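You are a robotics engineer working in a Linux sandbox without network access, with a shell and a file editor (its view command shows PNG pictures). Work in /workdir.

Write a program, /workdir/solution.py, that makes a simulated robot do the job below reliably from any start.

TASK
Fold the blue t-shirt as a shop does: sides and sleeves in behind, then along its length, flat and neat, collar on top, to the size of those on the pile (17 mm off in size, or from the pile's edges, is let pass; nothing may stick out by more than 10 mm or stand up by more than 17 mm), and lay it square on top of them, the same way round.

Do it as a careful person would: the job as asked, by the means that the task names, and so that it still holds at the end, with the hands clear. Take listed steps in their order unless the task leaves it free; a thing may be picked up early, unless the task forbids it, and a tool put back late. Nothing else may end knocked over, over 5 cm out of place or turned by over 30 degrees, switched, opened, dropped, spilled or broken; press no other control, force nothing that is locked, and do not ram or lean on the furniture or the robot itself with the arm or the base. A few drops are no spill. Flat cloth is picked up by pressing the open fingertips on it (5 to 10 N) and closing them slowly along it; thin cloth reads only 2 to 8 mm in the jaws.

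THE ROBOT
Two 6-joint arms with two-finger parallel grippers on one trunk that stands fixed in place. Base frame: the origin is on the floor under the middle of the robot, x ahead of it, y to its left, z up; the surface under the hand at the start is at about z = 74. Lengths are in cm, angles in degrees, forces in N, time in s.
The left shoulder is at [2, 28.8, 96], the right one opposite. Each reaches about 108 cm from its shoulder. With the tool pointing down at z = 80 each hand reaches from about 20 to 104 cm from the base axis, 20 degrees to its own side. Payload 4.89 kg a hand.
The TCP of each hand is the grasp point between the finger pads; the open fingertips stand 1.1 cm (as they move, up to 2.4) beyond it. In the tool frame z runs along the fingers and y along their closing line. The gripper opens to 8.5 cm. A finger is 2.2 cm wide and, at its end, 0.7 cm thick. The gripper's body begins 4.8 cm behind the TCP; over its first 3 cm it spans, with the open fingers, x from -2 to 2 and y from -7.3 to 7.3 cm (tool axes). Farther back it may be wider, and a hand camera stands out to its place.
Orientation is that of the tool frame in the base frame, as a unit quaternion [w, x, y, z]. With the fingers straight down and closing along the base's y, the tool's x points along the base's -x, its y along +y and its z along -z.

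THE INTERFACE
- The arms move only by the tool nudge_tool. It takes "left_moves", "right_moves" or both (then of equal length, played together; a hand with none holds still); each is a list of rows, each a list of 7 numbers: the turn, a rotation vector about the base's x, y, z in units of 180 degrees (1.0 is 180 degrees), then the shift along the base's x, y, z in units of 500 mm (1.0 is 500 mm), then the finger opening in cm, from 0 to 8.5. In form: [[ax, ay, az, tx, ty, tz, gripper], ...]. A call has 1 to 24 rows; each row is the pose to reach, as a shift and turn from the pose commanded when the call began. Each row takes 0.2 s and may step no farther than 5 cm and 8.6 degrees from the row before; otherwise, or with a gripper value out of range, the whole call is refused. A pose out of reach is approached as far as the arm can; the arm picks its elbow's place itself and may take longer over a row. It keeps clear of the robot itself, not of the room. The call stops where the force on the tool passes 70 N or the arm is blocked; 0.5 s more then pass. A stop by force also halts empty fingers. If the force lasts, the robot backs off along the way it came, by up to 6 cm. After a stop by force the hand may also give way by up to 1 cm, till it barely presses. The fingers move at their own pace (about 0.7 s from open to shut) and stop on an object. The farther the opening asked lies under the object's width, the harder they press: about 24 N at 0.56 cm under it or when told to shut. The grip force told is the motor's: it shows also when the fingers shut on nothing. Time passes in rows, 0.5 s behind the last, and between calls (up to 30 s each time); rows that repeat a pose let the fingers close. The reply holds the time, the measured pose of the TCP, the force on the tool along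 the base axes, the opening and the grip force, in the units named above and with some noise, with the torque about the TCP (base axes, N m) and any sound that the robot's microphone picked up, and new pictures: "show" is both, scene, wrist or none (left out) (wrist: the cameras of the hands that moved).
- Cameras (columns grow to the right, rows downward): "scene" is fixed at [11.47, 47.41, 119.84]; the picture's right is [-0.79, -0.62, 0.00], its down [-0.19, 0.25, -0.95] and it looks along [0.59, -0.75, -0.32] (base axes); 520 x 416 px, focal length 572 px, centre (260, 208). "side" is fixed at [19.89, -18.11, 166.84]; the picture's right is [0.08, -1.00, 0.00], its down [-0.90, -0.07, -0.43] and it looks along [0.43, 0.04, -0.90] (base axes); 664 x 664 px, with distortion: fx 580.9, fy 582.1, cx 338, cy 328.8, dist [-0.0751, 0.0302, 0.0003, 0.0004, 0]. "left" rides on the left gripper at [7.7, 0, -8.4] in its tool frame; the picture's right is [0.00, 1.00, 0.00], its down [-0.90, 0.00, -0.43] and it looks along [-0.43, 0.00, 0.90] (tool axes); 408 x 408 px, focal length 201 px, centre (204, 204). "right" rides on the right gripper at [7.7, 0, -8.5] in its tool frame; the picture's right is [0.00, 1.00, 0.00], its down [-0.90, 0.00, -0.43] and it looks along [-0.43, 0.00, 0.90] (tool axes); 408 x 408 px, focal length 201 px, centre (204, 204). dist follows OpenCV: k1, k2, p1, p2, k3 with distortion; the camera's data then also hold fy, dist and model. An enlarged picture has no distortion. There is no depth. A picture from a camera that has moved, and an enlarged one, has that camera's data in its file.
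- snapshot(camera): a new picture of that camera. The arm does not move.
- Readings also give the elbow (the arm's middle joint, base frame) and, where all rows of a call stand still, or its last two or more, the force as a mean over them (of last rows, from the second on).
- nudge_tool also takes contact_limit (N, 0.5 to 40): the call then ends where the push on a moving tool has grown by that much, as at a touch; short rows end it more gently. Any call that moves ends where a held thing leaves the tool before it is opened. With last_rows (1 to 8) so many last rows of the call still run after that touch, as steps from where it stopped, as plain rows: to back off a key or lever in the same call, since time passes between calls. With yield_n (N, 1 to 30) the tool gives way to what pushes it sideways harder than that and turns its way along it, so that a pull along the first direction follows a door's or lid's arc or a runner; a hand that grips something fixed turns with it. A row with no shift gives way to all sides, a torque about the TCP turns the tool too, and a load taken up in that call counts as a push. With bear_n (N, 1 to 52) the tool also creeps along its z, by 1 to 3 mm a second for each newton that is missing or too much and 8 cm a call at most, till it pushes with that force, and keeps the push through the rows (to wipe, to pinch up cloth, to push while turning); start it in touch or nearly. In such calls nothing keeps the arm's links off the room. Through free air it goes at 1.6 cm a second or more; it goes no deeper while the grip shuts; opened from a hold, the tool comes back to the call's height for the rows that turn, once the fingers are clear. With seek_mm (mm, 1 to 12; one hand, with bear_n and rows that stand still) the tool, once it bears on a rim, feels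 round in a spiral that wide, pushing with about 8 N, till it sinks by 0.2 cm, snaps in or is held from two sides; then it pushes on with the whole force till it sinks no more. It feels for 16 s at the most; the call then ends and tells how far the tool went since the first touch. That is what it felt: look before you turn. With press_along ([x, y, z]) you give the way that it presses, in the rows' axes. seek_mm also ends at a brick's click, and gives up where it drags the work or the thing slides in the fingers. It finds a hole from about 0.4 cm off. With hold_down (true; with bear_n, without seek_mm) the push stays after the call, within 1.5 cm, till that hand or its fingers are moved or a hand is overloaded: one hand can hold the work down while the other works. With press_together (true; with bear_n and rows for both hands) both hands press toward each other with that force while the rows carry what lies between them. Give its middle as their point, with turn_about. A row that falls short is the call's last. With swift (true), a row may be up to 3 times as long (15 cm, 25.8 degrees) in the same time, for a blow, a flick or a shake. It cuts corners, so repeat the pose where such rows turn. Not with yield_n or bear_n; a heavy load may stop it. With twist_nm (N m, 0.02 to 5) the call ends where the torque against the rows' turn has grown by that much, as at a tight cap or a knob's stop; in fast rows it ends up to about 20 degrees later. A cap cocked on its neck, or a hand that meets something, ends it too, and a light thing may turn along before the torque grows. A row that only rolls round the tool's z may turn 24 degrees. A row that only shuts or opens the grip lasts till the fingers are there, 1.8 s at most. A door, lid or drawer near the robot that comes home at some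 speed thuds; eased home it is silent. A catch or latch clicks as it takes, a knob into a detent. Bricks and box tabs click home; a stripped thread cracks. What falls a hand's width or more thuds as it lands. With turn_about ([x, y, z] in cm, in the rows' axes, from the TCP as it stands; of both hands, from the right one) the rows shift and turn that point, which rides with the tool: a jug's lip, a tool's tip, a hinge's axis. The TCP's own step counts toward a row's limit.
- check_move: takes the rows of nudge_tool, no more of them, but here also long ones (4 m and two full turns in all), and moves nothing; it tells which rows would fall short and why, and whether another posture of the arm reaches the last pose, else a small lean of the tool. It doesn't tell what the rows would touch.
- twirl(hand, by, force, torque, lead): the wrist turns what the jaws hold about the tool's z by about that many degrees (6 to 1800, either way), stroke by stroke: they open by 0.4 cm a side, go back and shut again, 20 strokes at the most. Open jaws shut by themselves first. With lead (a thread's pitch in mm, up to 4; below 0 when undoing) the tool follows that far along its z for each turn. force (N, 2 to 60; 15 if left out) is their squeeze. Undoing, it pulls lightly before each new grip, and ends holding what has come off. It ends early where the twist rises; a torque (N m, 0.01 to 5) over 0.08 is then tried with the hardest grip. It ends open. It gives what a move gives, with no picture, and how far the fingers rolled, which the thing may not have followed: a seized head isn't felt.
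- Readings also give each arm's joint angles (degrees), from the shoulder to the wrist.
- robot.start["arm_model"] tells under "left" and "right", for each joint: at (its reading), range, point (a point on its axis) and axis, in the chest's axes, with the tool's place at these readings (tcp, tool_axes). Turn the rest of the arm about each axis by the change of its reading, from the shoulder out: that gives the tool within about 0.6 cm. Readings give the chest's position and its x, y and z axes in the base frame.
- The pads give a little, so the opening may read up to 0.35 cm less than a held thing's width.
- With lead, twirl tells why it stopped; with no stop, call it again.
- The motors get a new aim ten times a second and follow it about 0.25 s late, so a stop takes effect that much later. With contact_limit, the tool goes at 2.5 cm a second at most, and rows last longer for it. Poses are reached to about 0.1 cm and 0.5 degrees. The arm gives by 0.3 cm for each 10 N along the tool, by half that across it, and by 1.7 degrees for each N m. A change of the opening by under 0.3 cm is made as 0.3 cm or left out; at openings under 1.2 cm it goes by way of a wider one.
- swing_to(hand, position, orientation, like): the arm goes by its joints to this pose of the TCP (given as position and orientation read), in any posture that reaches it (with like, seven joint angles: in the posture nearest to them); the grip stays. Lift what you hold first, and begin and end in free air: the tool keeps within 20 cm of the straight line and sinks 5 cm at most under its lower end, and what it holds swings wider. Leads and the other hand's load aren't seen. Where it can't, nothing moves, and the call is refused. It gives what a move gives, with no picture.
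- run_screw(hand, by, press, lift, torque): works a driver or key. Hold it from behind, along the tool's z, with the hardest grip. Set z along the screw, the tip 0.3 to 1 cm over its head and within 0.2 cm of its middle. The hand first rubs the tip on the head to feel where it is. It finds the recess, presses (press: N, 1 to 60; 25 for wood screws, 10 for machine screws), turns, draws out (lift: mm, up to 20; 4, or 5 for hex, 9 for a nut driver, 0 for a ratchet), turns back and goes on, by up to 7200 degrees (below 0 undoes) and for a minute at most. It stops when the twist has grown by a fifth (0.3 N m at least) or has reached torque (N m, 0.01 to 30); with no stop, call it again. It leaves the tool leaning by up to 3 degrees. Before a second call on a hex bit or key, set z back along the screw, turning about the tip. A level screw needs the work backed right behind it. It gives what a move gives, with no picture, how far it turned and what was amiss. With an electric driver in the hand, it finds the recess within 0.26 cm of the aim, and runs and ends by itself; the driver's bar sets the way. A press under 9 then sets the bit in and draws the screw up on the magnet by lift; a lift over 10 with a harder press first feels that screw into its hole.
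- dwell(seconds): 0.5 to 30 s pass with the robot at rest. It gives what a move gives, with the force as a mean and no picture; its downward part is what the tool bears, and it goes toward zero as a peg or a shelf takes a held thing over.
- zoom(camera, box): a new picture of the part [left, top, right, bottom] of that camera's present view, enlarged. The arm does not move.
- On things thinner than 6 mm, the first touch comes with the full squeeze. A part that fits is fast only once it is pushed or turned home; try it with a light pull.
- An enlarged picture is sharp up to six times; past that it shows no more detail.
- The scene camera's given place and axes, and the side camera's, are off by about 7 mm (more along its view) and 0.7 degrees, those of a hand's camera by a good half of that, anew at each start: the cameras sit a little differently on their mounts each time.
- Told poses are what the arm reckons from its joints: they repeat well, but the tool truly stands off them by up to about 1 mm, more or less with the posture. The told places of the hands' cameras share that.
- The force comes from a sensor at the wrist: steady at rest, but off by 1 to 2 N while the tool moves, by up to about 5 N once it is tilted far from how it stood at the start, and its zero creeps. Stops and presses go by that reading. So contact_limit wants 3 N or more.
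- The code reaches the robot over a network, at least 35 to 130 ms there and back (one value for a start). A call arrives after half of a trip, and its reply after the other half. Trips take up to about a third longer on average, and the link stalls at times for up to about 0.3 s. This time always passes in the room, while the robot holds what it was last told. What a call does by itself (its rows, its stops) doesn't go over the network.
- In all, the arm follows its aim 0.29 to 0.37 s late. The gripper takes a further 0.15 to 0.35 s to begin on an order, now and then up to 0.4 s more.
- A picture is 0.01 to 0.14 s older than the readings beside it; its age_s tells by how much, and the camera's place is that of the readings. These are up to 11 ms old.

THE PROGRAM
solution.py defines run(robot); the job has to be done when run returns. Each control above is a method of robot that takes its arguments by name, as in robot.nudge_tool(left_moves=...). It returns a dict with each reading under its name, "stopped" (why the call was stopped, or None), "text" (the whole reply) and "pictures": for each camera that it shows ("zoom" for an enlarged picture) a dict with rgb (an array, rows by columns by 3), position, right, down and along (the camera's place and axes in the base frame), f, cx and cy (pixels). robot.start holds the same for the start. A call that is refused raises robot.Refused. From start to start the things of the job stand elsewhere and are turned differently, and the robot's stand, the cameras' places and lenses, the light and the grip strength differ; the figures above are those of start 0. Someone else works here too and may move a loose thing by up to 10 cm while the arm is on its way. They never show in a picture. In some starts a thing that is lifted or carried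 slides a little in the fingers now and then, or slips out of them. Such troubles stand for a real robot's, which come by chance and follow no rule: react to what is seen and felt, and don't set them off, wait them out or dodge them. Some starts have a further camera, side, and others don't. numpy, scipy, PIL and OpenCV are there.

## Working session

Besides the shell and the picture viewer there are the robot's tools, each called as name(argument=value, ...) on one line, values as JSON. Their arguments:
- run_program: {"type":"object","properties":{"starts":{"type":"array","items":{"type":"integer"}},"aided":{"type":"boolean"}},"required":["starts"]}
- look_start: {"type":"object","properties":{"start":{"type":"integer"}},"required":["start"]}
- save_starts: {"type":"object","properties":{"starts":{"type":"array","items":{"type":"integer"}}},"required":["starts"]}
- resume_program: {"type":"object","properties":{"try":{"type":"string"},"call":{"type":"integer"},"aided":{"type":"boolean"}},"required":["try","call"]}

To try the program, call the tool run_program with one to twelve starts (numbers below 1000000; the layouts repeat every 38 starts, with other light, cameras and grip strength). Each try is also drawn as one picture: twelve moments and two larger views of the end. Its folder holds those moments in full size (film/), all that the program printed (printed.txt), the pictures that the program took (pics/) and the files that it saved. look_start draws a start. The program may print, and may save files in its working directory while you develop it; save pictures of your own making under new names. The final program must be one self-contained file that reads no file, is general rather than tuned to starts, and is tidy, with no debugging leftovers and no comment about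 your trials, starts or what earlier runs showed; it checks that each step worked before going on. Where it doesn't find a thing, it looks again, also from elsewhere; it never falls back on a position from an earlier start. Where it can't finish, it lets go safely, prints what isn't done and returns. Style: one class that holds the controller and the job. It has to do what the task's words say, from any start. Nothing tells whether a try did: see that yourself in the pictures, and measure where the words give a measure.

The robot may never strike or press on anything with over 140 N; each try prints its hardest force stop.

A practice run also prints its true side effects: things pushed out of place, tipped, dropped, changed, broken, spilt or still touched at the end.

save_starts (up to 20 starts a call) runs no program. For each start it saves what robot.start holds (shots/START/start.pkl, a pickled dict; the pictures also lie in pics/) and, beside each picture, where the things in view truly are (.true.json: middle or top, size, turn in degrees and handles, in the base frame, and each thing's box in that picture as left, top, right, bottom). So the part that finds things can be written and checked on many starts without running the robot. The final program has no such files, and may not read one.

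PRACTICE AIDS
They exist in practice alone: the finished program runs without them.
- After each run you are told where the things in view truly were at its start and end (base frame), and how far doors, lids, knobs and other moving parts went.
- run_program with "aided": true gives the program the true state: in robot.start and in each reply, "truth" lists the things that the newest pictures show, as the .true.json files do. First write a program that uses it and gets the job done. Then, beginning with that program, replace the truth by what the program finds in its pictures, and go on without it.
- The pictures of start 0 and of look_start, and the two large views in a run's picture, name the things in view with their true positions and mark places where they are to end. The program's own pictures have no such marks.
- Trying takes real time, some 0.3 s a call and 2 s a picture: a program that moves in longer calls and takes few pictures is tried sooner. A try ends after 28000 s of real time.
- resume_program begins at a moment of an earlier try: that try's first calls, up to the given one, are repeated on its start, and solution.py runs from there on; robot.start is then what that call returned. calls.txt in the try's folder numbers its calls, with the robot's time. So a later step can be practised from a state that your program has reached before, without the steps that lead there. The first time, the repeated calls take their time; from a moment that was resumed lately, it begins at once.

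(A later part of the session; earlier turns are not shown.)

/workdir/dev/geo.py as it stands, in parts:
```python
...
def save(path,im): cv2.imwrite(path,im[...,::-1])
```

```bash
cd /workdir && cat src/50_fold.py
```

```text
    # --------------------------------------------------------------- folding

    def turn_over(self, grips, goals, yaws, rise, landing, lean, **pinch):
        """Pinch the cloth at two places and take it over in an arc to the goals."""
        if not self.pinch(grips, yaws, **pinch):
            return
        onward = unit(sum(goals[h] - grips[h] for h in HANDS))
        arc = []
        for angle in np.linspace(0, np.pi, 13)[1:]:
            share = (1 - math.cos(angle)) / 2
            arc.append({h: dict(xy=grips[h] + share * (goals[h] - grips[h]),
                                lean=self.state[h][4:6] - lean * angle / np.pi * onward,
                                z=self.table + 0.2 + share * landing + 0.02 * np.linalg.norm(self.state[h][4:6])
                                + rise * np.linalg.norm(goals[h] - grips[h]) * math.sin(angle)) for h in HANDS})
        self.carry(arc)
        self.let_go(4 * onward, rise=0.8)

    def edges(self, side, at):
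        """How far the outline lies from the middle line at this side (the sign of v), at these values of u."""
        u, v = (self.local(self.outline) * (1, side)).T
        return np.array([v[np.argmin(1000 * np.maximum(abs(u - level), 0.6) - v)] for level in at])

    def fold_side(self, side):
        """Take the sleeve and the corner of the hem at this side over onto the back; tell whether they lie well."""
        def widths():
            return self.edges(1, body) + self.edges(-1, body)

        body, open_sides = (4, 11, 18), (1, -1) if side == 1 else (-1,)
        flat, wanted = widths(), self.pile[3] / 2 - np.array(FOLD_MARGINS)
        for depth in (1.2, 1.7, 2.2):
            self.frame = self.fit(body_pattern(open_sides), self.outline, *self.frame)[:2]
            u, v = (self.local(self.outline) * (1, side)).T
            cuff = u[(u > ARMPIT - 4) & (v > v[u > ARMPIT - 4].max() - 1)].mean()
            corner = u[v > HALF_WIDTH - 4].min() + 2
            lines = wanted + (side == -1) * np.clip(0.6 * (wanted - self.edges(1, (cuff, corner + 2))), -0.6, 0.6)
            grips, goals = {}, {}
            for hand, at, line in zip(HANDS[::-side], (cuff, corner), lines):
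                edge = np.percentile(v[(abs(u - at) < 1) & (v > 5)], 80)
                inside = edge - depth
                inside -= max(0, 4 + depth_inside(box_outline(self.pile), self.placed(at, side * inside)))
                grips[hand] = self.placed(at, side * inside)
                goals[hand] = self.placed(at, side * (2 * line - inside + 2.25))
            self.turn_over(grips, goals, self.yaws_for(grips, self.frame[1] + 90), 0.4, 1.9 - 0.3 * side, 35)
            self.see_shirt()
            if np.abs(widths() - flat).max() > 2:
                break
        width = wanted.mean() + (HALF_WIDTH if side == 1 else wanted.mean())
        return np.abs(widths() - width).max() < 2.4 and self.edges(side, (26, 31, 36)).max() < wanted[0] + 3

    def see_box(self, toward, level, height):
        """The folded shirt's rectangle: middle, bearing, length and width."""
        self.see_shirt(height, level)
        return self.rectangle(self.outline, toward)

    def end_grips(self, box, margin, depth):
        """Two places inside the end of the folded shirt that is opposite its collar: this far from sides and end."""
        middle, way, length, width = box
        u, v = ((self.outline - middle) @ axes(way).T).T
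        centre = (v[u < 6 - length / 2].max() + v[u < 6 - length / 2].min()) / 2
        places = []
        for side in centre + np.array([-1, 1]) * max(6.3, width / 2 - margin):
            end = np.median(np.sort(u[abs(v - side) < 1])[:10])
            places.append(middle + (end + depth, side) @ axes(way))
        return dict(zip(HANDS, sorted(places, key=lambda place: -place[1])))

    @staticmethod
    def side_by_side(way):
        """Yaws that close the fingers along this bearing, with both cameras on the outside."""
        return {h: wrap(2 * way) / 2 - 90 * OUTWARD[h] for h in HANDS}

    def fold_length(self):
        """Take the hem over to just short of the shoulders; tell whether the shirt then has the pile's size."""
        box = self.rectangle(self.outline, 180)
        for depth in (1.3, 1.8, 2.3):
            grips = self.end_grips(box, 2.0, depth)
            inward = heading(box[1])
            crease = box[0] + (box[2] / 2 - self.pile[2] - 0.3) * inward
            goals = {h: grips[h] + (2 * (crease - grips[h]) @ inward - 1.75) * inward for h in HANDS}
            self.turn_over(grips, goals, self.side_by_side(box[1]), 0.37, 2.3, 30, thickness=0.6)
            box = self.see_box(180, 0.8, 36)
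            if box[2] < LENGTH - 4:
                break
        return abs(box[2] + 1 - self.pile[2]) < 1.8 and abs(box[3] + 1.6 - self.pile[3]) < 2

    # --------------------------------------------------------------- piling

    def pile_steps(self, pile, length, span):
        """The steps by which a folded shirt that hangs from its crease is laid on the pile.

        Close to the robot the fingers point back, so that the wrists stay out where there is room for both.
        """
        middle, way, _, _ = pile
        end, hanging, yaws = 2.15 - length / 2, length - 1.5, self.side_by_side(way)
        path = [(hanging + 2, hanging + 3, 20)] * 4 + [
            (hanging + 2, hanging + 1, 20), (hanging - 1, hanging - 2.5, 20), (13, 11.5, 20), (6, 4.3, 5), (0, 1.2, 5)]
        steps = []
        for ahead, height, lean in path:
            places = self.pair(middle + (end + ahead) * heading(way), way + 90, span)
            lean = np.clip(2 * (places["right"][0] - self.shoulder["right"][0] - ROOM), -28, lean)
            z = self.pile_top + height + 0.03 * max(0, -lean)
            steps.append({h: dict(xy=places[h], z=z, yaw=yaws[h], lean=lean * heading(way)) for h in HANDS})
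        return steps

    def place_in_reach(self):
        """The nearest place for the pile, clear of the shirt, at which the left hand too reaches all of the lay."""
        middle, way, length, width = self.pile
        for shift in sorted(itertools.product(range(0, -25, -1), range(31)), key=np.linalg.norm):
            pile = middle + shift @ axes(way), way, length, width
            states = [self.changed(self.state["left"], **step["left"]) for step in self.pile_steps(pile, length - 1, 14)]
            excess = max(self.reach("left", self.changed(state, lean=self.outstretched("left", state)))
                         for state in states[3::5]) - ARM_LENGTH
            if not any(shift) and excess < 0.7:
                return middle
            if excess < -1 and pile[0][0] > self.front + 10 and distance.cdist(box_outline(pile), self.outline).min() > 2:
                return pile[0]
        raise RuntimeError("the pile cannot be brought within reach of both hands")

    def slide_pile(self, goal, loaded):
        """Push the pile to this place, along its own axes, with the open fingers; tell whether it got there.

        If the shirt lies on it, the fingers slant in under the shirt's edge.
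        """
        for _ in range(5):
            middle, way, *size = self.pile
            off = (goal - middle) @ axes(way).T
            if np.abs(off).max() < 1.5:
                return True
            axis = int(off[1] > 1.5 or abs(off[0]) < 1.5)
            onward = np.sign(off[axis]) * axes(way)[axis]
            touch = middle - (size[axis] / 2 + 0.5) * onward
            yaw = wrap(bearing(onward) + 180 * (abs(bearing(onward)) > 135))
            above = dict(xy=touch - 4 * onward, z=self.table + 11, yaw=yaw, lean=35 * loaded * onward, opening=OPEN)
            if self.travel({"right": above, "left": self.park("left", goal)}):
                push = [dict(z=self.table - 0.6 + 0.8 * loaded), dict(xy=touch + abs(off[axis]) * onward)]
                self.glide([{"right": step | dict(lean=above["lean"])} for step in push], 1.5)
                self.pile = middle + (self.state["right"][:2] - touch) @ onward * onward, way, *size
                self.glide([{"right": dict(by=(*-3 * onward, 0.5))}, {"right": dict(z=self.table + 11)}], 3)
            if loaded:
                self.shirt = self.pile[0]
                self.pile = *self.see_on_pile()[:2], *size
            else:
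                self.see_pile()
        return False

    def lay_on_pile(self):
        """Hang the folded shirt from its crease and lay it on the pile, collar up; tell whether it got there."""
        for depth in (1.5, 1.9, 2.3):
            box = self.see_box(180, 1.3, 28)
            grips = self.end_grips(box, 1.9, depth)
            if self.pinch(grips, self.side_by_side(box[1]), 3.8, 1.2):
                break
        else:
            return False
        lift = [{h: dict(xy=grips[h] + shift * heading(box[1]), z=self.table + height) for h in HANDS}
                for shift, height in ((0.5, 7.5), (4.5, 16.5), (6.5, 24.5), (8, 29))]
        lay = self.pile_steps(self.pile, box[2], np.linalg.norm(grips["left"] - grips["right"]) + 0.5)
        if self.carry(lift + lay[:4], 3.5):
            self.carry(lay[4:], 3)
        if self.state["right"][2] > self.pile_top + 5 or depth_inside(box_outline(self.pile), self.state["right"]) < -4:
            self.put_down()
            return False
        self.move([both(opening=3)])
        self.glide([both(by=(0, 0, 5)), both(by=(*6 * heading(self.pile[1]), 6))], 3)
        self.shirt = self.pile[0]
        return True

    def see_on_pile(self):
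        """The rectangle of the shirt on the pile."""
        return self.see_box(self.pile[1], self.pile_top - self.table + 0.9, 33)

    def pat(self, box):
        """Press the laid shirt flat with the right hand's fingertips, from its middle outward."""
        middle, way, length, width = box
        yaw = way - math.copysign(90, way)
        steps = []
        for spot in ((0.1, 0), (0.3, 0), (-0.12, 0), (-0.38, 0), (-0.36, 0.33), (0, 0.33), (0.27, 0.33),
                     (0.27, -0.33), (0, -0.33), (-0.36, -0.33)):
            place = middle + np.multiply(spot, (length, width)) @ axes(way)
            steps += [{"right": dict(xy=place, z=self.pile_top + height, yaw=yaw, lean=0, opening=3)}
                      for height in (5.1, 1.8, 0.7, 0.7, 0.7, 5.1, 5.1)]
        self.glide(steps)

    def misfit(self):
        """By how much the shirt's outline is farther off the pile's than is let pass."""
        middle, way, *size = self.pile
        local = (self.outline - middle) @ axes(way).T
        overhang = np.array([-local.min(axis=0), local.max(axis=0)]) - np.array(size) / 2
        return max(np.abs(overhang).max() - 1.3, np.abs(overhang.sum(axis=0)).max() - 1.5)

    def settle(self, allowance):
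        """Pat the laid shirt flat; tell whether it lies front up and square on the pile."""
        box = self.see_on_pile()
        if self.face_up and self.misfit() < allowance + 0.7:
            self.pat(box)
            self.see_on_pile()
        return self.face_up and self.misfit() < allowance

    # ------------------------------------------------------------------- job

    def attempt(self, allowance):
        """Spread, fold and pile the shirt; gives what is not done, or None."""
        if not self.spread():
            return "the shirt could not be spread flat"
        if not (self.fold_side(1) and self.fold_side(-1)):
            return "the sides and sleeves are not folded in neatly"
        if not self.fold_length():
            return "the shirt is not folded to the pile's size"
        self.see_pile()
        home = self.pile[0]
        laid = self.slide_pile(self.place_in_reach(), loaded=False) and self.lay_on_pile()
        square = laid and self.settle(allowance)
        if not self.slide_pile(home, loaded=laid):
            raise RuntimeError("the pile is not back in its place")
        return None if square else "the shirt does not lie square on the pile"

    def work(self):
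        try:
            self.survey()
            for allowance in (0, 0.1, 0.2, 0.3, 0.3):
                undone = self.attempt(allowance)
                if undone is None:
                    break
        except (RuntimeError, self.robot.Refused) as trouble:
            undone = str(trouble)
            self.put_down()
        print(f"Not done: {undone}." if undone else "The shirt lies folded on the pile.")


def run(robot):
    ShirtFolder(robot).work()
```

```bash
cd /workdir && cat mk.sh sm.sh sh.sh; cat dev/x7.py; cat dev/hooks.py; cat dev/layouts.py | head -60; ls dev; ls -d runs/* 2>/dev/null | tail -30; ls
```

```text
#!/bin/bash
cd /workdir; cat src/*.py dev/hooks.py dev/layouts.py dev/$1.py > solution.py; python -c "import solution" && rm -f log.txt
#!/bin/bash
r=$1; shift
for s in "$@"; do echo == $s $((s%38)) $(grep -e "> relay" -e ATT runs/${r}_start$s/log.txt | awk '{printf "%s ", ($2=="relay")? $3"/"$6 : "|"}' | sed 's/\.0//g'); grep -h -e "> laid" -e "> ATT" -e "> package" -e "> side False" runs/${r}_start$s/log.txt | cut -c5-120 | awk '/^laid/{l=$0;next} /^ATT/{if(l)print l; l=""; if($3=="None")next} {print}' | tr -d '[],' ; grep -h '!' runs/${r}_start$s/log.txt | grep -v -e 'as much as was asked' -e "^    ! \['stops so far[^']*'\]$" | sed "s/'stops so far[^']*', //" | cut -c7-150 | head -${E:-2}; done
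#!/bin/bash
# sh.sh run start pattern before after [nth]
grep -v "^    ! \['stops so far[^']*'\]$" runs/${1}_start$2/log.txt | grep -v -e "^    [TY]" -e "snap " | sed "s/'stops so far[^']*', //; s/nudg //; s/follow<//; s/, /,/g; s/ g[0-9]*//g" > /tmp/l.txt
n=$(grep -n -e "$3" /tmp/l.txt | sed -n "${6:-1}p" | cut -d: -f1); sed -n "$((n>$4?n-$4:1)),$((n+$5))p" /tmp/l.txt | cut -c1-${W:-150}


class Dev(ShirtFolder):
    done=0
    def shortfall(s,o):
        r=super().shortfall(o); note('open',r,*s.frame,area(o)); return r
    def relay(s,g,l,t):
        r=super().relay(g,l,t); note('relay',l,t,math.dist(*g),r); return r
    def fold_side(s,side):
        r=super().fold_side(side); at=(4,12,20,28,36); note('side',r,s.edges(side,at),s.edges(1,at)+s.edges(-1,at)); return r
    def fold_length(s):
        r=super().fold_length(); note('package',r,*s.rectangle(s.outline,180)); return r
    def survey(f):
        super().survey(); L=f.L
        note('pile',f.pile[0]-L['pile'],f.pile[1]-L['yaw']-90,*f.pile[2:],f.pile_top,f.camera_error,f.right_wall-L['off'][1]+75)
    def see_on_pile(f):
        box=super().see_on_pile(); local=(f.outline-f.pile[0])@axes(f.pile[1]).T
        note('laid',f.misfit(),'u',-local[:,0].min()-f.pile[2]/2,local[:,0].max()-f.pile[2]/2,'v',-local[:,1].min()-f.pile[3]/2,local[:,1].max()-f.pile[3]/2,box[1]-f.pile[1],f.face_up)
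        say('    Y',[(t['centre'],t['yaw']) for t in f.robot.last.get('truth') or [] if 'folded' in t['name']]); return box
    def slide_pile(f,goal,loaded):
        r=super().slide_pile(goal,loaded)
        if f.robot.last.get('pictures') and np.linalg.norm(goal-f.L['pile'])>2 or loaded: note('slide',r,goal,*f.pile[:2])
        return r
    def attempt(f,allowance):
        f.done+=1
        if f.done>2: return 'given up'
        r=super().attempt(allowance); note('ATTEMPT',f.done,r,f.reading['time'])
        return r or ('again' if f.done==1 and f.n in AGAIN else None)
AGAIN=(2,17,18)
@guarded
def run(robot):
    f=Dev(Spy(robot)); s,f.L=layout(robot); f.n=s; note('layout',s); f.work()


import time
LOG = open("log.txt", "w")
def say(*a): print(*a, file=LOG, flush=True)
def true_shirt(rep):
    L = [t for t in rep.get("truth") or [] if t["name"] == "blue t-shirt"]
    return L[0] if L else None
class Spy:
    def __init__(s, robot):
        s.r = robot; s.start = robot.start; s.Refused = robot.Refused; s.n = 0
    def __getattr__(s, name):
        import sys
        def call(**kw):
            rep = s.last = getattr(s.r, name)(**kw); s.n += 1
            f = sys._getframe(1); names = []
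            while f and f.f_code.co_name != "run":
                if f.f_code.co_name not in ("send", "move"): names.append(f.f_code.co_name)
                f = f.f_back
            line = f"[{s.n}] {name[:4]} {'<'.join(names[:2])} t={rep.get('time', 0):.0f}"
            for h in HANDS:
                if h + "_moves" in kw and name == "nudge_tool":
                    line += f" |{h[0]} {np.round(rep[h + '_position'], 1).tolist()} F{np.linalg.norm(rep[h + '_contact_force']):.0f} w{rep[h + '_grip_width']} g{rep[h + '_grasp_force']:.0f}"
            say(line)
            x = [l for l in rep["text"].split("\n") if l and not l.startswith(("left_", "right_", "chest", "time", "left joints", "right joints"))]
            if x and name == "nudge_tool": say("    !", x)
            t = true_shirt(rep)
            if t and name != "nudge_tool": say("    T", t["own_corners"], t["neck"], t["top_z"], t["lies_open"], t["corners"])
            return rep
        return call
def rnd(x):
    if isinstance(x,(str,bool,np.bool_)) or x is None: return x
    if isinstance(x,dict): return {k:rnd(v) for k,v in x.items()}
    try: return np.round(np.asarray(x,float),2).tolist()
    except Exception: return [rnd(v) for v in x]
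def note(*a): say('  >',*[rnd(x) for x in a])
def guarded(fn):
    def run(robot):
        import traceback
        try: fn(robot)
        except Exception as e:
            say(traceback.format_exc()); print('EXC',repr(e)[:150])
    return run
LAY={0: {'heap': [57.9, -10.0], 'off': [0.0, 0.0], 'pile': [52.7, -51.0], 'yaw': -62.0}, 1: {'heap': [58.3, 5.5], 'off': [-10.0, 15.0], 'pile': [45.3, -35.0], 'yaw': -62.0}, 2: {'heap': [49.7, -1.8], 'off': [-15.0, 10.0], 'pile': [54.2, -45.6], 'yaw': -88.0}, 3: {'heap': [51.6, -2.3], 'off': [-10.0, 15.0], 'pile': [60.1, -28.1], 'yaw': -75.0}, 4: {'heap': [62.0, -0.9], 'off': [0.0, 10.0], 'pile': [68.4, -33.5], 'yaw': -67.0}, 5: {'heap': [65.4, 5.4], 'off': [0.0, 15.0], 'pile': [56.5, -28.9], 'yaw': -57.0}, 6: {'heap': [48.7, -19.6], 'off': [-15.0, -5.0], 'pile': [39.2, -47.7], 'yaw': -94.0}, 7: {'heap': [60.7, 3.8], 'off': [-5.0, 15.0], 'pile': [59.3, -25.7], 'yaw': -93.0}, 8: {'heap': [53.1, 9.3], 'off': [-10.0, 15.0], 'pile': [44.8, -30.7], 'yaw': -116.0}, 9: {'heap': [78.4, -12.8], 'off': [15.0, 5.0], 'pile': [74.0, -38.9], 'yaw': -73.0}, 10: {'heap': [72.5, -12.2], 'off': [5.0, 5.0], 'pile': [68.7, -34.6], 'yaw': -77.0}, 11: {'heap': [54.3, -4.7], 'off': [-10.0, 5.0], 'pile': [48.8, -45.7], 'yaw': -75.0}, 12: {'heap': [55.1, 1.4], 'off': [-10.0, 10.0], 'pile': [52.2, -37.1], 'yaw': -56.0}, 13: {'heap': [57.0, 1.3], 'off': [0.0, 10.0], 'pile': [67.6, -42.6], 'yaw': -59.0}, 14: {'heap': [59.8, -10.4], 'off': [0.0, 0.0], 'pile': [51.8, -51.2], 'yaw': -111.0}, 15: {'heap': [46.3, -2.1], 'off': [-15.0, 15.0], 'pile': [37.2, -33.1], 'yaw': -69.0}, 16: {'heap': [39.0, -0.3], 'off': [-15.0, 10.0], 'pile': [53.5, -40.9], 'yaw': -118.0}, 17: {'heap': [54.4, 1.3], 'off': [-10.0, 10.0], 'pile': [45.5, -46.1], 'yaw': -104.0}, 18: {'heap':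 [73.0, 2.4], 'off': [10.0, 10.0], 'pile': [69.1, -28.7], 'yaw': -119.0}, 19: {'heap': [59.5, 5.4], 'off': [-5.0, 15.0], 'pile': [44.9, -25.0], 'yaw': -81.0}, 20: {'heap': [55.6, -7.6], 'off': [-10.0, 10.0], 'pile': [47.4, -38.4], 'yaw': -101.0}, 21: {'heap': [65.0, -35.5], 'off': [5.0, -25.0], 'pile': [58.1, -71.7], 'yaw': -114.0}, 22: {'heap': [59.1, 0.0], 'off': [-5.0, 15.0], 'pile': [50.8, -35.8], 'yaw': -115.0}, 23: {'heap': [75.7, -2.8], 'off': [15.0, 15.0], 'pile': [78.0, -35.7], 'yaw': -112.0}, 24: {'heap': [67.9, 7.1], 'off': [0.0, 15.0], 'pile': [61.6, -30.9], 'yaw': -119.0}, 25: {'heap': [48.2, 2.5], 'off': [-10.0, 15.0], 'pile': [47.2, -33.3], 'yaw': -69.0}, 26: {'heap': [71.4, -4.6], 'off': [5.0, 5.0], 'pile': [68.4, -38.9], 'yaw': -91.0}, 27: {'heap': [66.2, -15.7], 'off': [10.0, 0.0], 'pile': [67.7, -53.5], 'yaw': -58.0}, 28: {'heap': [71.8, -6.9], 'off': [10.0, 10.0], 'pile': [77.0, -39.2], 'yaw': -111.0}, 29: {'heap': [57.2, -6.5], 'off': [-5.0, 5.0], 'pile': [45.6, -44.4], 'yaw': -75.0}, 30: {'heap': [57.7, -11.0], 'off': [-10.0, 5.0], 'pile': [55.1, -45.8], 'yaw': -121.0}, 31: {'heap': [64.8, -7.1], 'off': [0.0, 10.0], 'pile': [64.8, -38.3], 'yaw': -83.0}, 32: {'heap': [48.9, -23.3], 'off': [-15.0, -5.0], 'pile': [46.4, -48.9], 'yaw': -89.0}, 33: {'heap': [55.3, 1.3], 'off': [-10.0, 10.0], 'pile': [52.5, -30.7], 'yaw': -72.0}, 34: {'heap': [64.2, -0.4], 'off': [0.0, 15.0], 'pile': [62.0, -27.6], 'yaw': -75.0}, 35: {'heap': [65.0, -8.0], 'off': [0.0, 10.0], 'pile': [56.3, -36.0], 'yaw': -74.0}, 36: {'heap': [61.4, -6.9], 'off': [0.0, 10.0], 'pile': [52.8, -42.7], 'yaw': -68.0}, 37: {'heap': [76.6, 6.8], 'off': [15.0, 15.0], 'pile': [69.5, -39.7], 'yaw': -74.0}}
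def layout(robot):
    t=[t for t in robot.start['truth'] if t['name']=='blue t-shirt'][0]
    s=min(LAY,key=lambda s:np.hypot(LAY[s]['heap'][0]-t['centre'][0],LAY[s]['heap'][1]-t['centre'][1]))
    return s,LAY[s]
def shirt(rep):
    return [t for t in rep['truth'] if t['name']=='blue t-shirt'][0]
base.py
e1.py
e10.py
e11.py
e2.py
e3.py
e4.py
e5.py
e6.py
e7.py
e8.py
e9.py
ed.py
fin.py
geo.py
hooks.py
layouts.py
mock.py
mont.py
ov2.py
overview.py
seq.py
seq2.py
t1.py
t10.py
t11.py
t12.py
t13.py
t14.py
t15.py
t16.py
t17.py
t18.py
t19.py
t2.py
t20.py
t21.py
t22.py
t23.py
t24.py
t25.py
t26.py
t3.py
t4.py
t5.py
t6.py
t7.py
t8.py
t9.py
top.py
x1.py
x2.py
x3.py
x4.py
x5.py
x6.py
x7.py
runs/025_start131
runs/025_start132
runs/025_start133
runs/025_start144
runs/025_start146
runs/025_start151
runs/026_start152
runs/026_start154
runs/026_start155
runs/026_start161
runs/026_start167
runs/026_start169
runs/026_start170
runs/026_start171
runs/026_start179
runs/026_start182
runs/026_start184
runs/026_start189
runs/027_start192
runs/027_start196
runs/027_start198
runs/027_start199
runs/027_start204
runs/027_start205
runs/027_start207
runs/027_start208
runs/027_start209
runs/027_start211
runs/027_start213
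runs/027_start218
__pycache__
dev
lg.sh
mk.sh
out
pics
runs
sh.sh
shots
sm.sh
solution.py
src
start0
```

```bash
cd /workdir && E=6 ./sm.sh 027 211 208 205; ls runs/027_start211 runs/027_start211/film | head -40; cat dev/fin.py; cat dev/seq2.py
```

```text
== 211 21 38/-90 42/-90 40/0 42/0 | 42/None 42/None 42/None |
side False 15.38 15.23 15.09 17.06 18.97 30.35 30.53 30.8 38.47 39.69
ATTEMPT 1.0 the sides and sleeves are not folded in neatly 244.8
side False 15.44 15.47 15.35 17.31 19.26 30.34 30.89 30.94 38.64 39.82
ATTEMPT 2.0 the sides and sleeves are not folded in neatly 374.7
['left hand out of reach, approached as far as the arm can: row 17 (row 17: joint 3 at its end (1 is at the shoulder); short by 0.7 cm and 2.0 d
['left hand out of reach, approached as far as the arm can: row 7 (row 7: joint 3 at its end (1 is at the shoulder); short by 0.7 cm and 0.0 deg
['left hand out of reach, approached as far as the arm can: row 8 (row 8: joint 3 at its end (1 is at the shoulder); short by 1.0 cm and 0.0 deg
['left hand out of reach, approached as far as the arm can: row 13 (row 13: joint 3 at its end (1 is at the shoulder); short by 0.9 cm and 3.0 d
['left hand out of reach, approached as far as the arm can: row 7 (row 7: joint 3 at its end (1 is at the shoulder); short by 0.4 cm and 0.0 deg
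['left hand out of reach, approached as far as the arm can: row 8 (row 8: joint 3 at its end (1 is at the shoulder); short by 0.7 cm and 0.0 deg
== 208 18 38/90 42/0 | 38/-90 42/0 40/0 42/0 |
package True 58.55 12.08 179.5 22.39 18.18
laid -0.34 u -0.19 0.41 v 0.96 0.09 -3.5 True
package True 58.69 12.83 183.0 22.34 19.61
laid 0.21 u 0.1 0.71 v 0.76 0.96 2.5 True
ATTEMPT 2.0 the shirt does not lie square on the pile 534.0
['right hand out of reach, approached as far as the arm can: row 4 (row 4: the arm would meet the other arm; short by 0.4 cm and 0.0 degrees)']
['right hand out of reach, approached as far as the arm can: row 1 (row 1: the arm would meet the other arm; short by 1.7 cm and 2.0 degrees)']
['the right forearm leant on something, up to 25 N', 'stopped in row 12 (right hand): the arm was blocked (forearm on something outside); the co
['the right forearm leant on something, up to 5 N', 'stops so far: 1']
['the right forearm leant on something, up to 5 N', 'stops so far: 1']
== 205 15 38/90 42/0 | 38/90 38/90 42/0 40/0 42/0 40/0 42/0 |
package True 37.11 5.96 183.0 21.15 16.35
laid 0.13 u 1.41 -0.88 v -1.43 0.19 3.5 True
ATTEMPT 1.0 the shirt does not lie square on the pile 218.2
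package True 37.66 6.95 180.5 21.44 16.93
laid 0.6 u 1.9 -1.79 v -0.71 -0.12 2.5 True
ATTEMPT 2.0 the shirt does not lie square on the pile 575.0
runs/027_start211:
calls.txt
film
film.png
log.txt
pics
printed.txt
solution.py

runs/027_start211/film:
00_0s.png
01_21s.png
02_48s.png
03_68s.png
04_89s.png
05_120s.png
06_146s.png
07_186s.png
08_220s.png
09_258s.png
10_323s.png
11_375s.png
# fin.py run px starts...: package, laid and patted shirt in the pile's frame, with the true pile drawn
import sys,re,glob; sys.path[:0]=['/workdir','/workdir/dev']
import os; os.chdir('/tmp')
import numpy as np, cv2
from geo import *
src=''.join(open(f).read() for f in sorted(glob.glob('/workdir/src/*.py'))); S={}; exec(src,S); exec(open('/workdir/dev/layouts.py').read(),S)
f=S['ShirtFolder'].__new__(S['ShirtFolder']); f.table=74.
run,px=sys.argv[1],int(sys.argv[2]); H=16; ims=[]; N=int(os.environ.get('N',2))
for s in sys.argv[3:]:
    L=S['LAY'][int(s)%38]; d=f'/workdir/runs/{run}_start{s}'; row=[]
    for p in sorted(glob.glob(d+'/pics/*right.png'))[3:]:
        P=loadpic(p); o=f.shirt_in(P)
        if o is None or not f.in_full_view(o): continue
        c=S['centroid'](S['to_plane'](P,o,79.3)); on=np.linalg.norm(c-L['pile'])<11
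        z=79.3 if on else 75.3; o=S['to_plane'](P,o,z); m,w,l,wd=f.rectangle(o,0)
        if l>30 or (not on and S['area'](o)<.8*l*wd): continue
        if on: m,w=np.array(L['pile']),L['yaw']+90
        g=np.linspace(H,-H,px); pts=m+np.stack(np.meshgrid(g,g,indexing='ij'),-1)@S['axes'](w)
        uv=S['to_pixels'](P,np.concatenate([pts,np.full((px,px,1),z)],-1)).astype(np.float32)
        im=cv2.remap(P['rgb'],uv[...,0],uv[...,1],cv2.INTER_CUBIC).astype(np.float32)
        b=np.median(im[px//2-40:px//2+40,px//2-40:px//2+40,2]); im=np.clip(im*170/b,0,255).astype(np.uint8).copy()
        k=px/2/H; cv2.rectangle(im,(int(px/2-9.45*k),int(px/2-11.45*k)),(int(px/2+9.45*k),int(px/2+11.45*k)),(255,0,0),1)
        cv2.putText(im,f'{s}:{os.path.basename(p)[:3]}',(3,px-5),0,0.5,(255,0,0),1,cv2.LINE_AA); row.append((on,im))
    ims+=([im for on,im in row if not on][-1:] if N>1 else [])+[im for on,im in row if on][-max(1,N-1):]
C=int(os.environ.get('C',6)); rows=[ims[i:i+C] for i in range(0,len(ims),C)]
save('/workdir/out/a.png',np.vstack([np.hstack(r+[np.zeros((px,px,3),np.uint8)]*(C-len(r))) for r in rows]))
# seq2.py run px start:first:last ... : top views with the true corners marked
import sys,re,glob; sys.path[:0]=['/workdir','/workdir/dev']
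import os; os.chdir('/tmp')
import numpy as np, cv2
from geo import *
src=''.join(open(f).read() for f in sorted(glob.glob('/workdir/src/*.py'))); S={}; exec(src,S)
f=S['ShirtFolder'].__new__(S['ShirtFolder']); f.table=74.
run,px=sys.argv[1],int(sys.argv[2]); H=float(os.environ.get('H',28)); ims=[]
for a in sys.argv[3:]:
    s,lo,hi=a.split(':'); d=f'/workdir/runs/{run}_start{s}'
    T=open(d+'/log.txt').read()
    snaps=re.findall(r"\[\d+\] snap[^\n]*\n(?:    T (\[\[.*?\]\]) (\[.*?\]) (\S+))?",T)
    pics=[p for p in sorted(glob.glob(d+'/pics/*.png')) if not os.path.basename(p).startswith('000')]
    for p,t in zip(pics,snaps):
        n=int(os.path.basename(p)[:3])
        if not int(lo)<=n<=int(hi) or 'side' in p or 'scene' in p or 'zoom' in p: continue
        P=loadpic(p); o=f.shirt_in(P)
        if o is None or not f.in_full_view(o): continue
        o=S['to_plane'](P,o,74.5); c=(o.min(0)+o.max(0))/2; res=2*H/px
        im=ortho(P,c[0]-H,c[0]+H,c[1]-H,c[1]+H,74.5,res)[:px,:px].astype(np.float32)
        b=np.median(im[px//2-30:px//2+30,px//2-30:px//2+30,2]); im=np.clip(im*170/b,0,255).astype(np.uint8).copy()
        if t[0]:
            for k,q in enumerate(eval(t[0])+[eval(t[1])]): cv2.circle(im,(int((c[1]+H-q[1])/res),int((c[0]+H-q[0])/res)),3,(255,0,0) if k<2 else (0,255,0),-1)
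        cv2.putText(im,f'{s}:{n} {t[2]}',(3,px-5),0,0.5,(255,0,0),1,cv2.LINE_AA); ims.append(im)
C=int(os.environ.get('C',4)); rows=[ims[i:i+C] for i in range(0,len(ims),C)]
save('/workdir/out/a.png',np.vstack([np.hstack(r+[np.zeros((px,px,3),np.uint8)]*(C-len(r))) for r in rows]))
```

```bash
cd /workdir && grep -v "^    ! \['stops so far[^']*'\]$" runs/027_start211/log.txt | grep -v -e "^    [TY]" -e "snap " | sed "s/'stops so far[^']*', //; s/nudg //; s/follow<//; s/, /,/g; s/ g[0-9]*//g" | cut -c1-170 | sed -n 1,140p
```

```text
  > layout 21.0
[1] survey t=1 |l [55.4,-8.4,110.4] F0 w8.51 |r [50.2,-63.2,110.4] F2 w8.51
[2] travel t=5 |l [50.0,5.0,108.4] F0 w8.51 |r [66.5,-37.2,117.5] F1 w8.51
[4] travel t=7 |r [51.8,-29.4,119.5] F1 w8.51
[6] travel t=10 |r [66.2,-61.5,114.4] F0 w8.51
[8]lide t=13 |r [58.0,-71.3,83.4] F1 w0.0
[9] touch<survey t=17 |r [58.1,-71.3,80.2] F2 w0.0
[10] touch<survey t=21 |r [58.0,-71.3,80.0] F6 w0.0
[11] travel t=25 |r [70.2,-73.6,105.1] F2 w8.51
[13] travel t=29 |r [60.1,-76.9,105.4] F1 w8.51
[15] travel t=31 |r [60.2,-59.3,105.4] F0 w8.51
[17] travel t=34 |l [46.0,5.0,108.4] F0 w8.51 |r [46.1,-69.3,105.4] F1 w8.51
[19] travel t=38 |l [50.0,5.0,108.5] F1 w8.51 |r [60.5,-71.3,103.5] F1 w8.51
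  > pile [-0.22,0.15] 0.0 22.33 18.39 78.19 [-0.22,0.29,-0.1] 1.66
[21] travel t=40 |r [66.0,-34.4,117.4] F1 w8.51
[23] travel t=43 |l [58.4,-26.0,85.8] F0 w3.56 |r [74.7,-39.8,85.8] F1 w3.52
[24]lide t=44 |l [58.5,-26.1,76.9] F1 w3.56 |r [74.8,-39.7,76.9] F2 w3.56
[25] pinch<relay t=48 |l [58.6,-26.1,76.8] F7 w0.4 |r [74.8,-39.8,76.8] F8 w0.59
[26]lide t=50 |l [57.8,-26.8,100.0] F0 w0.4 |r [74.0,-40.6,100.1] F1 w0.59
[27]lide t=52 |l [55.8,-25.2,100.5] F2 w0.4 |r [76.2,-42.3,100.4] F2 w0.55
    ! ["stopped in row 8 (right hand): the force on the tool changed by as much as was asked; the commanded pose now lies on the row's line,as far along as the toolot"]
[28]lide t=56 |l [49.6,-7.5,117.4] F1 w0.4 |r [75.0,-7.5,117.4] F1 w0.55
[29]lide t=60 |l [49.2,-46.7,77.6] F2 w0.4 |r [75.0,-47.5,77.8] F1 w0.55
[30] let_go t=62 |l [49.3,-46.9,77.7] F2 w2.0 |r [75.1,-47.5,77.7] F0 w1.96
[31]lide t=64 |l [49.2,-49.1,86.4] F1 w2.0 |r [74.9,-50.1,86.8] F1 w1.96
  > relay 38.0 180.0 21.25 -90.0
[32] travel t=68 |l [50.0,5.0,108.4] F1 w2.0 |r [62.8,-26.5,117.4] F1 w8.47
[34] travel t=70 |l [56.6,-14.8,85.9] F0 w3.48 |r [79.7,-24.7,85.9] F1 w3.52
[35]lide t=72 |l [56.6,-14.7,76.9] F1 w3.48 |r [79.8,-24.7,76.9] F1 w3.56
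[36] pinch<relay t=75 |l [56.6,-14.8,76.7] F7 w0.35 |r [79.8,-24.8,76.7] F6 w0.35
[37]lide t=77 |l [54.3,-21.2,100.0] F0 w0.33 |r [77.4,-31.1,100.1] F2 w0.35
[38]lide t=79 |l [52.8,-20.5,100.6] F2 w0.33 |r [79.0,-31.8,100.4] F2 w0.35
    ! ["stopped in row 6 (left hand): the force on the tool changed by as much as was asked; the commanded pose now lies on the row's line,as far along as the toolot"]
[39]lide t=83 |l [48.7,-7.5,121.3] F0 w0.33 |r [75.7,-7.6,121.5] F1 w0.35
[40]lide t=87 |l [48.3,-46.8,77.7] F2 w0.33 |r [76.0,-47.5,77.8] F1 w0.35
[41] let_go t=89 |l [48.3,-46.8,77.7] F1 w2.05 |r [76.0,-47.4,77.7] F1 w1.96
[42]lide t=91 |l [48.3,-49.2,86.5] F1 w2.05 |r [75.9,-50.1,86.7] F1 w1.96
  > relay 42.0 113.1 25.25 -90.0
[43] travel t=94 |l [50.0,5.0,108.4] F1 w2.05 |r [62.7,-26.4,117.5] F1 w8.47
[45] travel t=98 |l [66.7,-7.7,93.3] F1 w3.04 |r [50.0,-58.7,108.4] F1 w8.47
[46] travel t=102 |l [75.0,-14.0,85.9] F1 w3.52 |r [48.0,-14.5,85.8] F1 w3.48
[47]lide t=104 |l [75.0,-14.2,76.9] F1 w3.56 |r [48.0,-14.6,76.9] F1 w3.48
[48] pinch<relay t=110 |l [75.0,-14.2,76.6] F7 w0.35 |r [48.1,-14.6,76.7] F7 w0.4
[49]lide t=112 |l [74.4,-21.3,99.9] F1 w0.35 |r [47.8,-22.2,100.1] F1 w0.4
[50]lide t=115 |l [76.4,-21.2,100.4] F3 w0.35 |r [45.6,-22.2,100.6] F3 w0.4
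    ! ["stopped in row 7 (left hand): the force on the tool changed by as much as was asked; the commanded pose now lies on the row's line,as far along as the toolot"]
[51]lide t=120 |l [31.2,-9.4,119.2] F2 w0.33 |r [31.1,-39.6,119.2] F2 w0.4
[52]lide t=126 |l [83.6,-9.3,77.8] F2 w0.33 |r [83.8,-39.7,77.9] F2 w0.4
[53] let_go t=127 |l [83.7,-9.2,77.7] F1 w2.05 |r [83.8,-39.6,77.7] F0 w2.0
[54]lide t=130 |l [86.0,-9.1,86.7] F0 w2.05 |r [86.3,-39.5,86.7] F1 w2.0
  > relay 40.0 88.77 27.0 0.0
[55] travel t=133 |l [50.0,5.0,108.4] F1 w2.05 |r [63.3,-24.5,117.4] F0 w8.51
[57] travel t=138 |l [50.1,-10.3,85.9] F1 w3.52 |r [50.4,-37.6,85.9] F1 w3.48
[58]lide t=139 |l [50.0,-10.4,76.9] F0 w3.52 |r [50.3,-37.5,76.8] F1 w3.48
[59] pinch<relay t=142 |l [50.1,-10.4,76.6] F6 w0.4 |r [50.4,-37.5,76.6] F8 w0.4
[60]lide t=144 |l [59.6,-9.5,100.0] F1 w0.4 |r [59.8,-36.7,100.1] F1 w0.35
[61]lide t=146 |l [59.6,-8.4,100.6] F3 w0.4 |r [59.9,-37.9,100.4] F2 w0.35
    ! ["stopped in row 5 (right hand): the force on the tool changed by as much as was asked; the commanded pose now lies on the row's line,as far along as the toolot"]
[62]lide t=150 |l [31.2,-10.4,121.3] F2 w0.4 |r [31.2,-38.6,121.3] F2 w0.35
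[63]lide t=155 |l [83.6,-10.2,77.7] F1 w0.4 |r [83.7,-38.6,77.7] F2 w0.35
[64] let_go t=156 |l [83.6,-10.2,77.8] F0 w2.0 |r [83.8,-38.6,77.8] F1 w1.96
[65]lide t=158 |l [86.0,-10.1,86.7] F0 w2.0 |r [86.4,-38.6,86.7] F1 w1.96
  > relay 42.0 -0.57 27.23 0.0
[66] travel t=162 |l [50.0,5.0,108.4] F1 w2.0 |r [63.2,-24.5,117.4] F1 w8.51
  > open 0.93 [88.11,-24.92] 179.71 1331.72
[68] travel t=166 |l [81.8,-35.4,85.6] F4 w3.37 |r [54.1,-41.9,87.0] F1 w3.48
    ! ['left hand out of reach,approached as far as the arm can: row 17 (row 17: joint 3 at its end (1 is at the shoulder); short by 0.7 cm and 2.0 degrees)']
[69] make_room t=168 |l [81.8,-31.8,89.2] F3 w3.37
[70] make_room t=169 |r [54.1,-42.0,92.0] F1 w3.48
[71] travel t=171 |l [82.6,-34.6,86.3] F5 w3.37 |r [53.9,-42.3,88.1] F1 w3.48
    ! ['left hand out of reach,approached as far as the arm can: row 7 (row 7: joint 3 at its end (1 is at the shoulder); short by 0.7 cm and 0.0 degrees)']
[72] make_room t=172 |l [79.0,-34.6,90.0] F4 w3.37
[73] make_room t=173 |r [53.9,-42.2,93.1] F0 w3.48
[74] travel t=176 |l [81.3,-35.9,86.8] F5 w3.37 |r [53.9,-42.5,88.3] F1 w3.48
    ! ['left hand out of reach,approached as far as the arm can: row 8 (row 8: joint 3 at its end (1 is at the shoulder); short by 1.0 cm and 0.0 degrees)']
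[75] make_room t=177 |l [81.3,-32.4,90.3] F4 w3.37
[76] make_room t=178 |r [53.8,-42.6,93.3] F1 w3.48
[77] let_go t=180 |l [81.3,-32.4,90.3] F4 w4.36 |r [53.9,-42.5,93.3] F1 w4.49
[78]lide t=183 |l [81.6,-32.7,100.0] F3 w4.36 |r [53.8,-42.5,102.4] F1 w4.49
[79] travel t=186 |l [50.0,6.4,108.4] F0 w4.36 |r [66.4,-22.6,117.4] F1 w8.51
[81] travel t=191 |l [60.0,-6.4,102.0] F1 w4.07 |r [53.8,-42.1,85.8] F1 w3.52
[82] travel t=194 |l [82.0,-35.2,85.4] F4 w3.43 |r [53.8,-42.1,85.9] F1 w3.52
    ! ['left hand out of reach,approached as far as the arm can: row 13 (row 13: joint 3 at its end (1 is at the shoulder); short by 0.9 cm and 3.0 degrees)']
[83] make_room t=196 |l [82.1,-31.6,89.0] F4 w3.43
[84] make_room t=197 |r [53.8,-42.1,90.8] F1 w3.52
[85] travel t=199 |l [82.6,-34.5,86.1] F4 w3.43 |r [53.9,-42.1,87.8] F0 w3.52
    ! ['left hand out of reach,approached as far as the arm can: row 7 (row 7: joint 3 at its end (1 is at the shoulder); short by 0.4 cm and 0.0 degrees)']
[86] make_room t=200 |l [79.2,-34.5,89.6] F4 w3.43
[87] make_room t=202 |r [53.9,-42.1,92.8] F0 w3.52
[88] travel t=204 |l [81.6,-35.8,86.6] F5 w3.43 |r [53.9,-42.1,88.1] F1 w3.52
    ! ['left hand out of reach,approached as far as the arm can: row 8 (row 8: joint 3 at its end (1 is at the shoulder); short by 0.7 cm and 0.0 degrees)']
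[89] make_room t=205 |l [81.5,-32.2,90.1] F4 w3.48
[90] make_room t=206 |r [53.8,-42.1,93.1] F1 w3.52
[91] let_go t=208 |l [81.6,-32.2,90.1] F4 w4.44 |r [53.8,-42.1,93.1] F1 w4.51
[92]lide t=211 |l [81.8,-32.5,99.7] F3 w4.44 |r [53.9,-42.1,102.1] F1 w4.51
[93] travel t=216 |l [50.0,6.3,108.4] F1 w4.44 |r [66.3,-22.8,117.5] F1 w8.51
[95] travel t=220 |l [59.9,-6.3,102.0] F1 w4.16 |r [53.8,-41.6,85.8] F1 w3.56
[96] travel t=224 |l [82.2,-35.1,85.4] F4 w3.56 |r [53.8,-41.6,85.9] F0 w3.56
    ! ['left hand out of reach,approached as far as the arm can: row 13 (row 13: joint 3 at its end (1 is at the shoulder); short by 0.5 cm and 2.0 degrees)']
[97] make_room t=226 |l [82.2,-31.5,88.9] F4 w3.56
[98] make_room t=227 |r [53.7,-41.6,90.8] F1 w3.56
[99] travel t=229 |l [82.7,-34.5,85.9] F5 w3.56 |r [53.8,-41.6,87.1] F0 w3.56
    ! ['left hand out of reach,approached as far as the arm can: row 8 (row 8: joint 3 at its end (1 is at the shoulder); short by 0.9 cm and 0.0 degrees)']
[100] make_room t=230 |l [82.6,-31.0,89.5] F4 w3.56
[101] make_room t=232 |r [53.8,-41.6,92.1] F1 w3.56
[102] travel t=234 |l [82.9,-34.3,86.3] F5 w3.56 |r [53.8,-41.6,87.9] F0 w3.56
    ! ['left hand out of reach,approached as far as the arm can: row 7 (row 7: joint 3 at its end (1 is at the shoulder); short by 0.4 cm and 0.0 degrees)']
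[103] make_room t=235 |l [79.4,-34.3,89.8] F5 w3.56
[104] make_room t=237 |r [53.8,-41.6,93.0] F1 w3.56
[105] let_go t=238 |l [79.4,-34.4,89.9] F4 w4.55 |r [53.8,-41.6,93.0] F0 w4.55
[106]lide t=241 |l [79.8,-34.5,99.5] F3 w4.55 |r [53.8,-41.7,101.9] F1 w4.55
[107] travel t=245 |l [50.0,6.3,108.5] F0 w4.55 |r [66.4,-22.6,117.4] F1 w8.51
  > side False [15.38,15.23,15.09,17.06,18.97] [30.35,30.53,30.8,38.47,39.69]
  > ATTEMPT 1.0 the sides and sleeves are not folded in neatly 244.8
[109] travel t=246 |l [50.0,6.5,108.4] F1 w4.55 |r [66.4,-22.6,117.5] F1 w8.51
  > open 0.89 [88.13,-24.88] 179.71 1334.12
[111] travel t=250 |l [86.0,-10.5,86.1] F1 w3.43 |r [85.5,-38.2,85.8] F1 w3.56
[112]lide t=252 |l [86.0,-10.5,78.5] F28 w3.43 |r [85.3,-38.1,77.0] F1 w3.56
[113] pinch<relay t=258 |l [85.9,-10.0,79.0] F16 w0.0 |r [85.5,-38.1,76.6] F8 w0.48
[114] let_go t=261 |l [86.2,-10.6,79.4] F26 w2.0 |r [85.4,-38.1,76.6] F7 w2.09
[115]lide t=262 |l [86.4,-10.6,80.3] F3 w2.0 |r [85.5,-38.2,77.6] F0 w2.05
    ! ['stopped in row 3 (left hand): the force on the tool passed its limit at 70 N (the readings are from after the stop); the commanded pose is now the measured one']
  > relay 42.0 0.98 26.78 None
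[116] travel t=266 |l [49.9,6.4,108.5] F1 w2.0 |r [66.4,-22.6,117.4] F1 w8.51
  > open 0.8 [88.79,-24.87] -179.68 1333.76
[118] travel t=270 |l [86.4,-10.2,86.1] F1 w3.52 |r [85.8,-38.5,85.9] F0 w3.52
[119]lide t=272 |l [86.4,-10.5,78.6] F33 w3.52 |r [85.8,-38.6,76.9] F1 w3.52
[120] let_go t=274 |l [86.4,-10.5,78.5] F33 w4.51 |r [85.8,-38.5,76.9] F1 w4.51
[121]lide t=277 |l [86.1,-10.8,86.2] F1 w4.51 |r [85.8,-38.6,85.9] F1 w4.51
  > relay 42.0 0.37 27.32 None
[122] travel t=280 |l [50.0,5.8,108.4] F1 w4.51 |r [67.0,-23.2,117.4] F1 w8.51
  > open 0.89 [88.82,-24.77] -179.24 1336.89
[124] travel t=284 |l [86.3,-10.5,86.1] F1 w3.67 |r [86.2,-38.3,85.8] F1 w3.48
[125]lide t=286 |l [86.2,-10.6,78.3] F27 w3.67 |r [86.1,-38.4,76.9] F1 w3.48
[126] pinch<relay t=290 |l [86.1,-10.4,78.9] F18 w0.0 |r [86.2,-38.4,76.7] F7 w0.35
[127] let_go t=291 |l [86.5,-10.5,79.3] F28 w2.0 |r [86.0,-38.4,76.6] F8 w1.91
[128]lide t=293 |l [86.2,-10.6,80.3] F4 w2.0 |r [86.1,-38.4,78.6] F2 w1.96
    ! ['stopped in row 3 (left hand): the force on the tool passed its limit at 70 N (the readings are from after the stop); the commanded pose is now the measured one']
  > relay 42.0 -0.27 26.99 None
[129] travel t=296 |l [49.9,6.0,108.5] F0 w2.0 |r [66.9,-23.1,117.4] F1 w8.51
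```

```bash
cd /workdir && grep -n -e "^11[0-5]" runs/027_start211/calls.txt | cut -c1-600; python - <<'E'
from PIL import Image
import glob
fs=['runs/027_start211/film/09_258s.png','runs/027_start211/film/07_186s.png']
ims=[Image.open(f).convert('RGB') for f in fs]
print([i.size for i in ims])
w=sum(i.size[0] for i in ims); h=max(i.size[1] for i in ims)
o=Image.new('RGB',(w,h)); x=0
for i in ims: o.paste(i,(x,0)); x+=i.size[0]
o.save('out/a.png')
E
```

```text
110:110 246.1 s snapshot
111:111 250.5 s nudge_tool
112:112 251.7 s nudge_tool
113:113 258.2 s nudge_tool
114:114 260.8 s nudge_tool
115:115 262.1 s nudge_tool
[(640, 400), (640, 400)]
```

View /workdir/out/a.png

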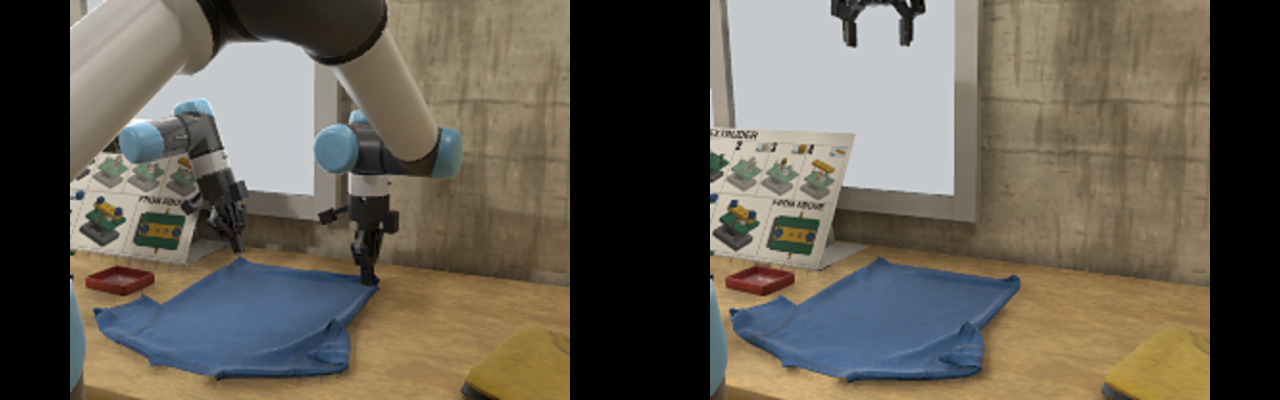

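```bash
cd /workdir && python - <<'E'
import json,glob
seen={}
for f in glob.glob('shots/0/pics/*.true.json')+glob.glob('shots/0/*.true.json'):
    d=json.load(open(f))
    L=d if isinstance(d,list) else d.get('things',d)
    for t in L:
        seen[t['name']]={k:v for k,v in t.items() if k not in('name','box')}
for k,v in seen.items(): print(k,json.dumps(v)[:200])
E
ls shots | head -50 | tr '\n' ' '
```

```text
blue t-shirt {"centre": [57.9, -10.0, 76.6], "corners": [[47.0, -5.7, 74.5], [51.1, -17.5, 77.1], [67.2, -19.8, 74.7], [62.0, 0.7, 74.8]], "top_z": 81.3, "own_corners": [[59.6, -10.8, 74.1], [56.6, -4.8, 74.1], [5
folded yellow t-shirt {"centre": [52.7, -51.0, 77.1], "size": [18.9, 22.9, 2.1], "yaw": -62.0, "tilt": 0, "foot_top_z": [76.1, 78.2]}
folded grey t-shirt {"centre": [53.4, -50.6, 75.0], "size": [18.9, 22.9, 2.1], "yaw": -64.0, "tilt": 0, "foot_top_z": [73.8, 76.2]}
worn drive wheel {"centre": [45.5, 25.0, 74.8], "size": [1.9, 1.9, 1.6], "yaw": -90.0, "tilt": 0, "foot_top_z": [74.0, 75.6]}
scrap tray {"centre": [62.5, 29.0, 75.1], "size": [10.0, 8.0, 2.2], "yaw": -94.0, "tilt": 0, "foot_top_z": [74.0, 76.2]}
new drive wheel {"centre": [49.5, 32.0, 74.8], "size": [1.9, 1.9, 1.6], "yaw": -90.0, "tilt": 0, "foot_top_z": [74.0, 75.6]}
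0 1 10 11 12 13 14 15 16 17 18 19 2 20 21 22 23 24 25 26 27 28 29 3 30 31 32 33 34 35 36 37 38 39 4 5 6 7 8 9 
```

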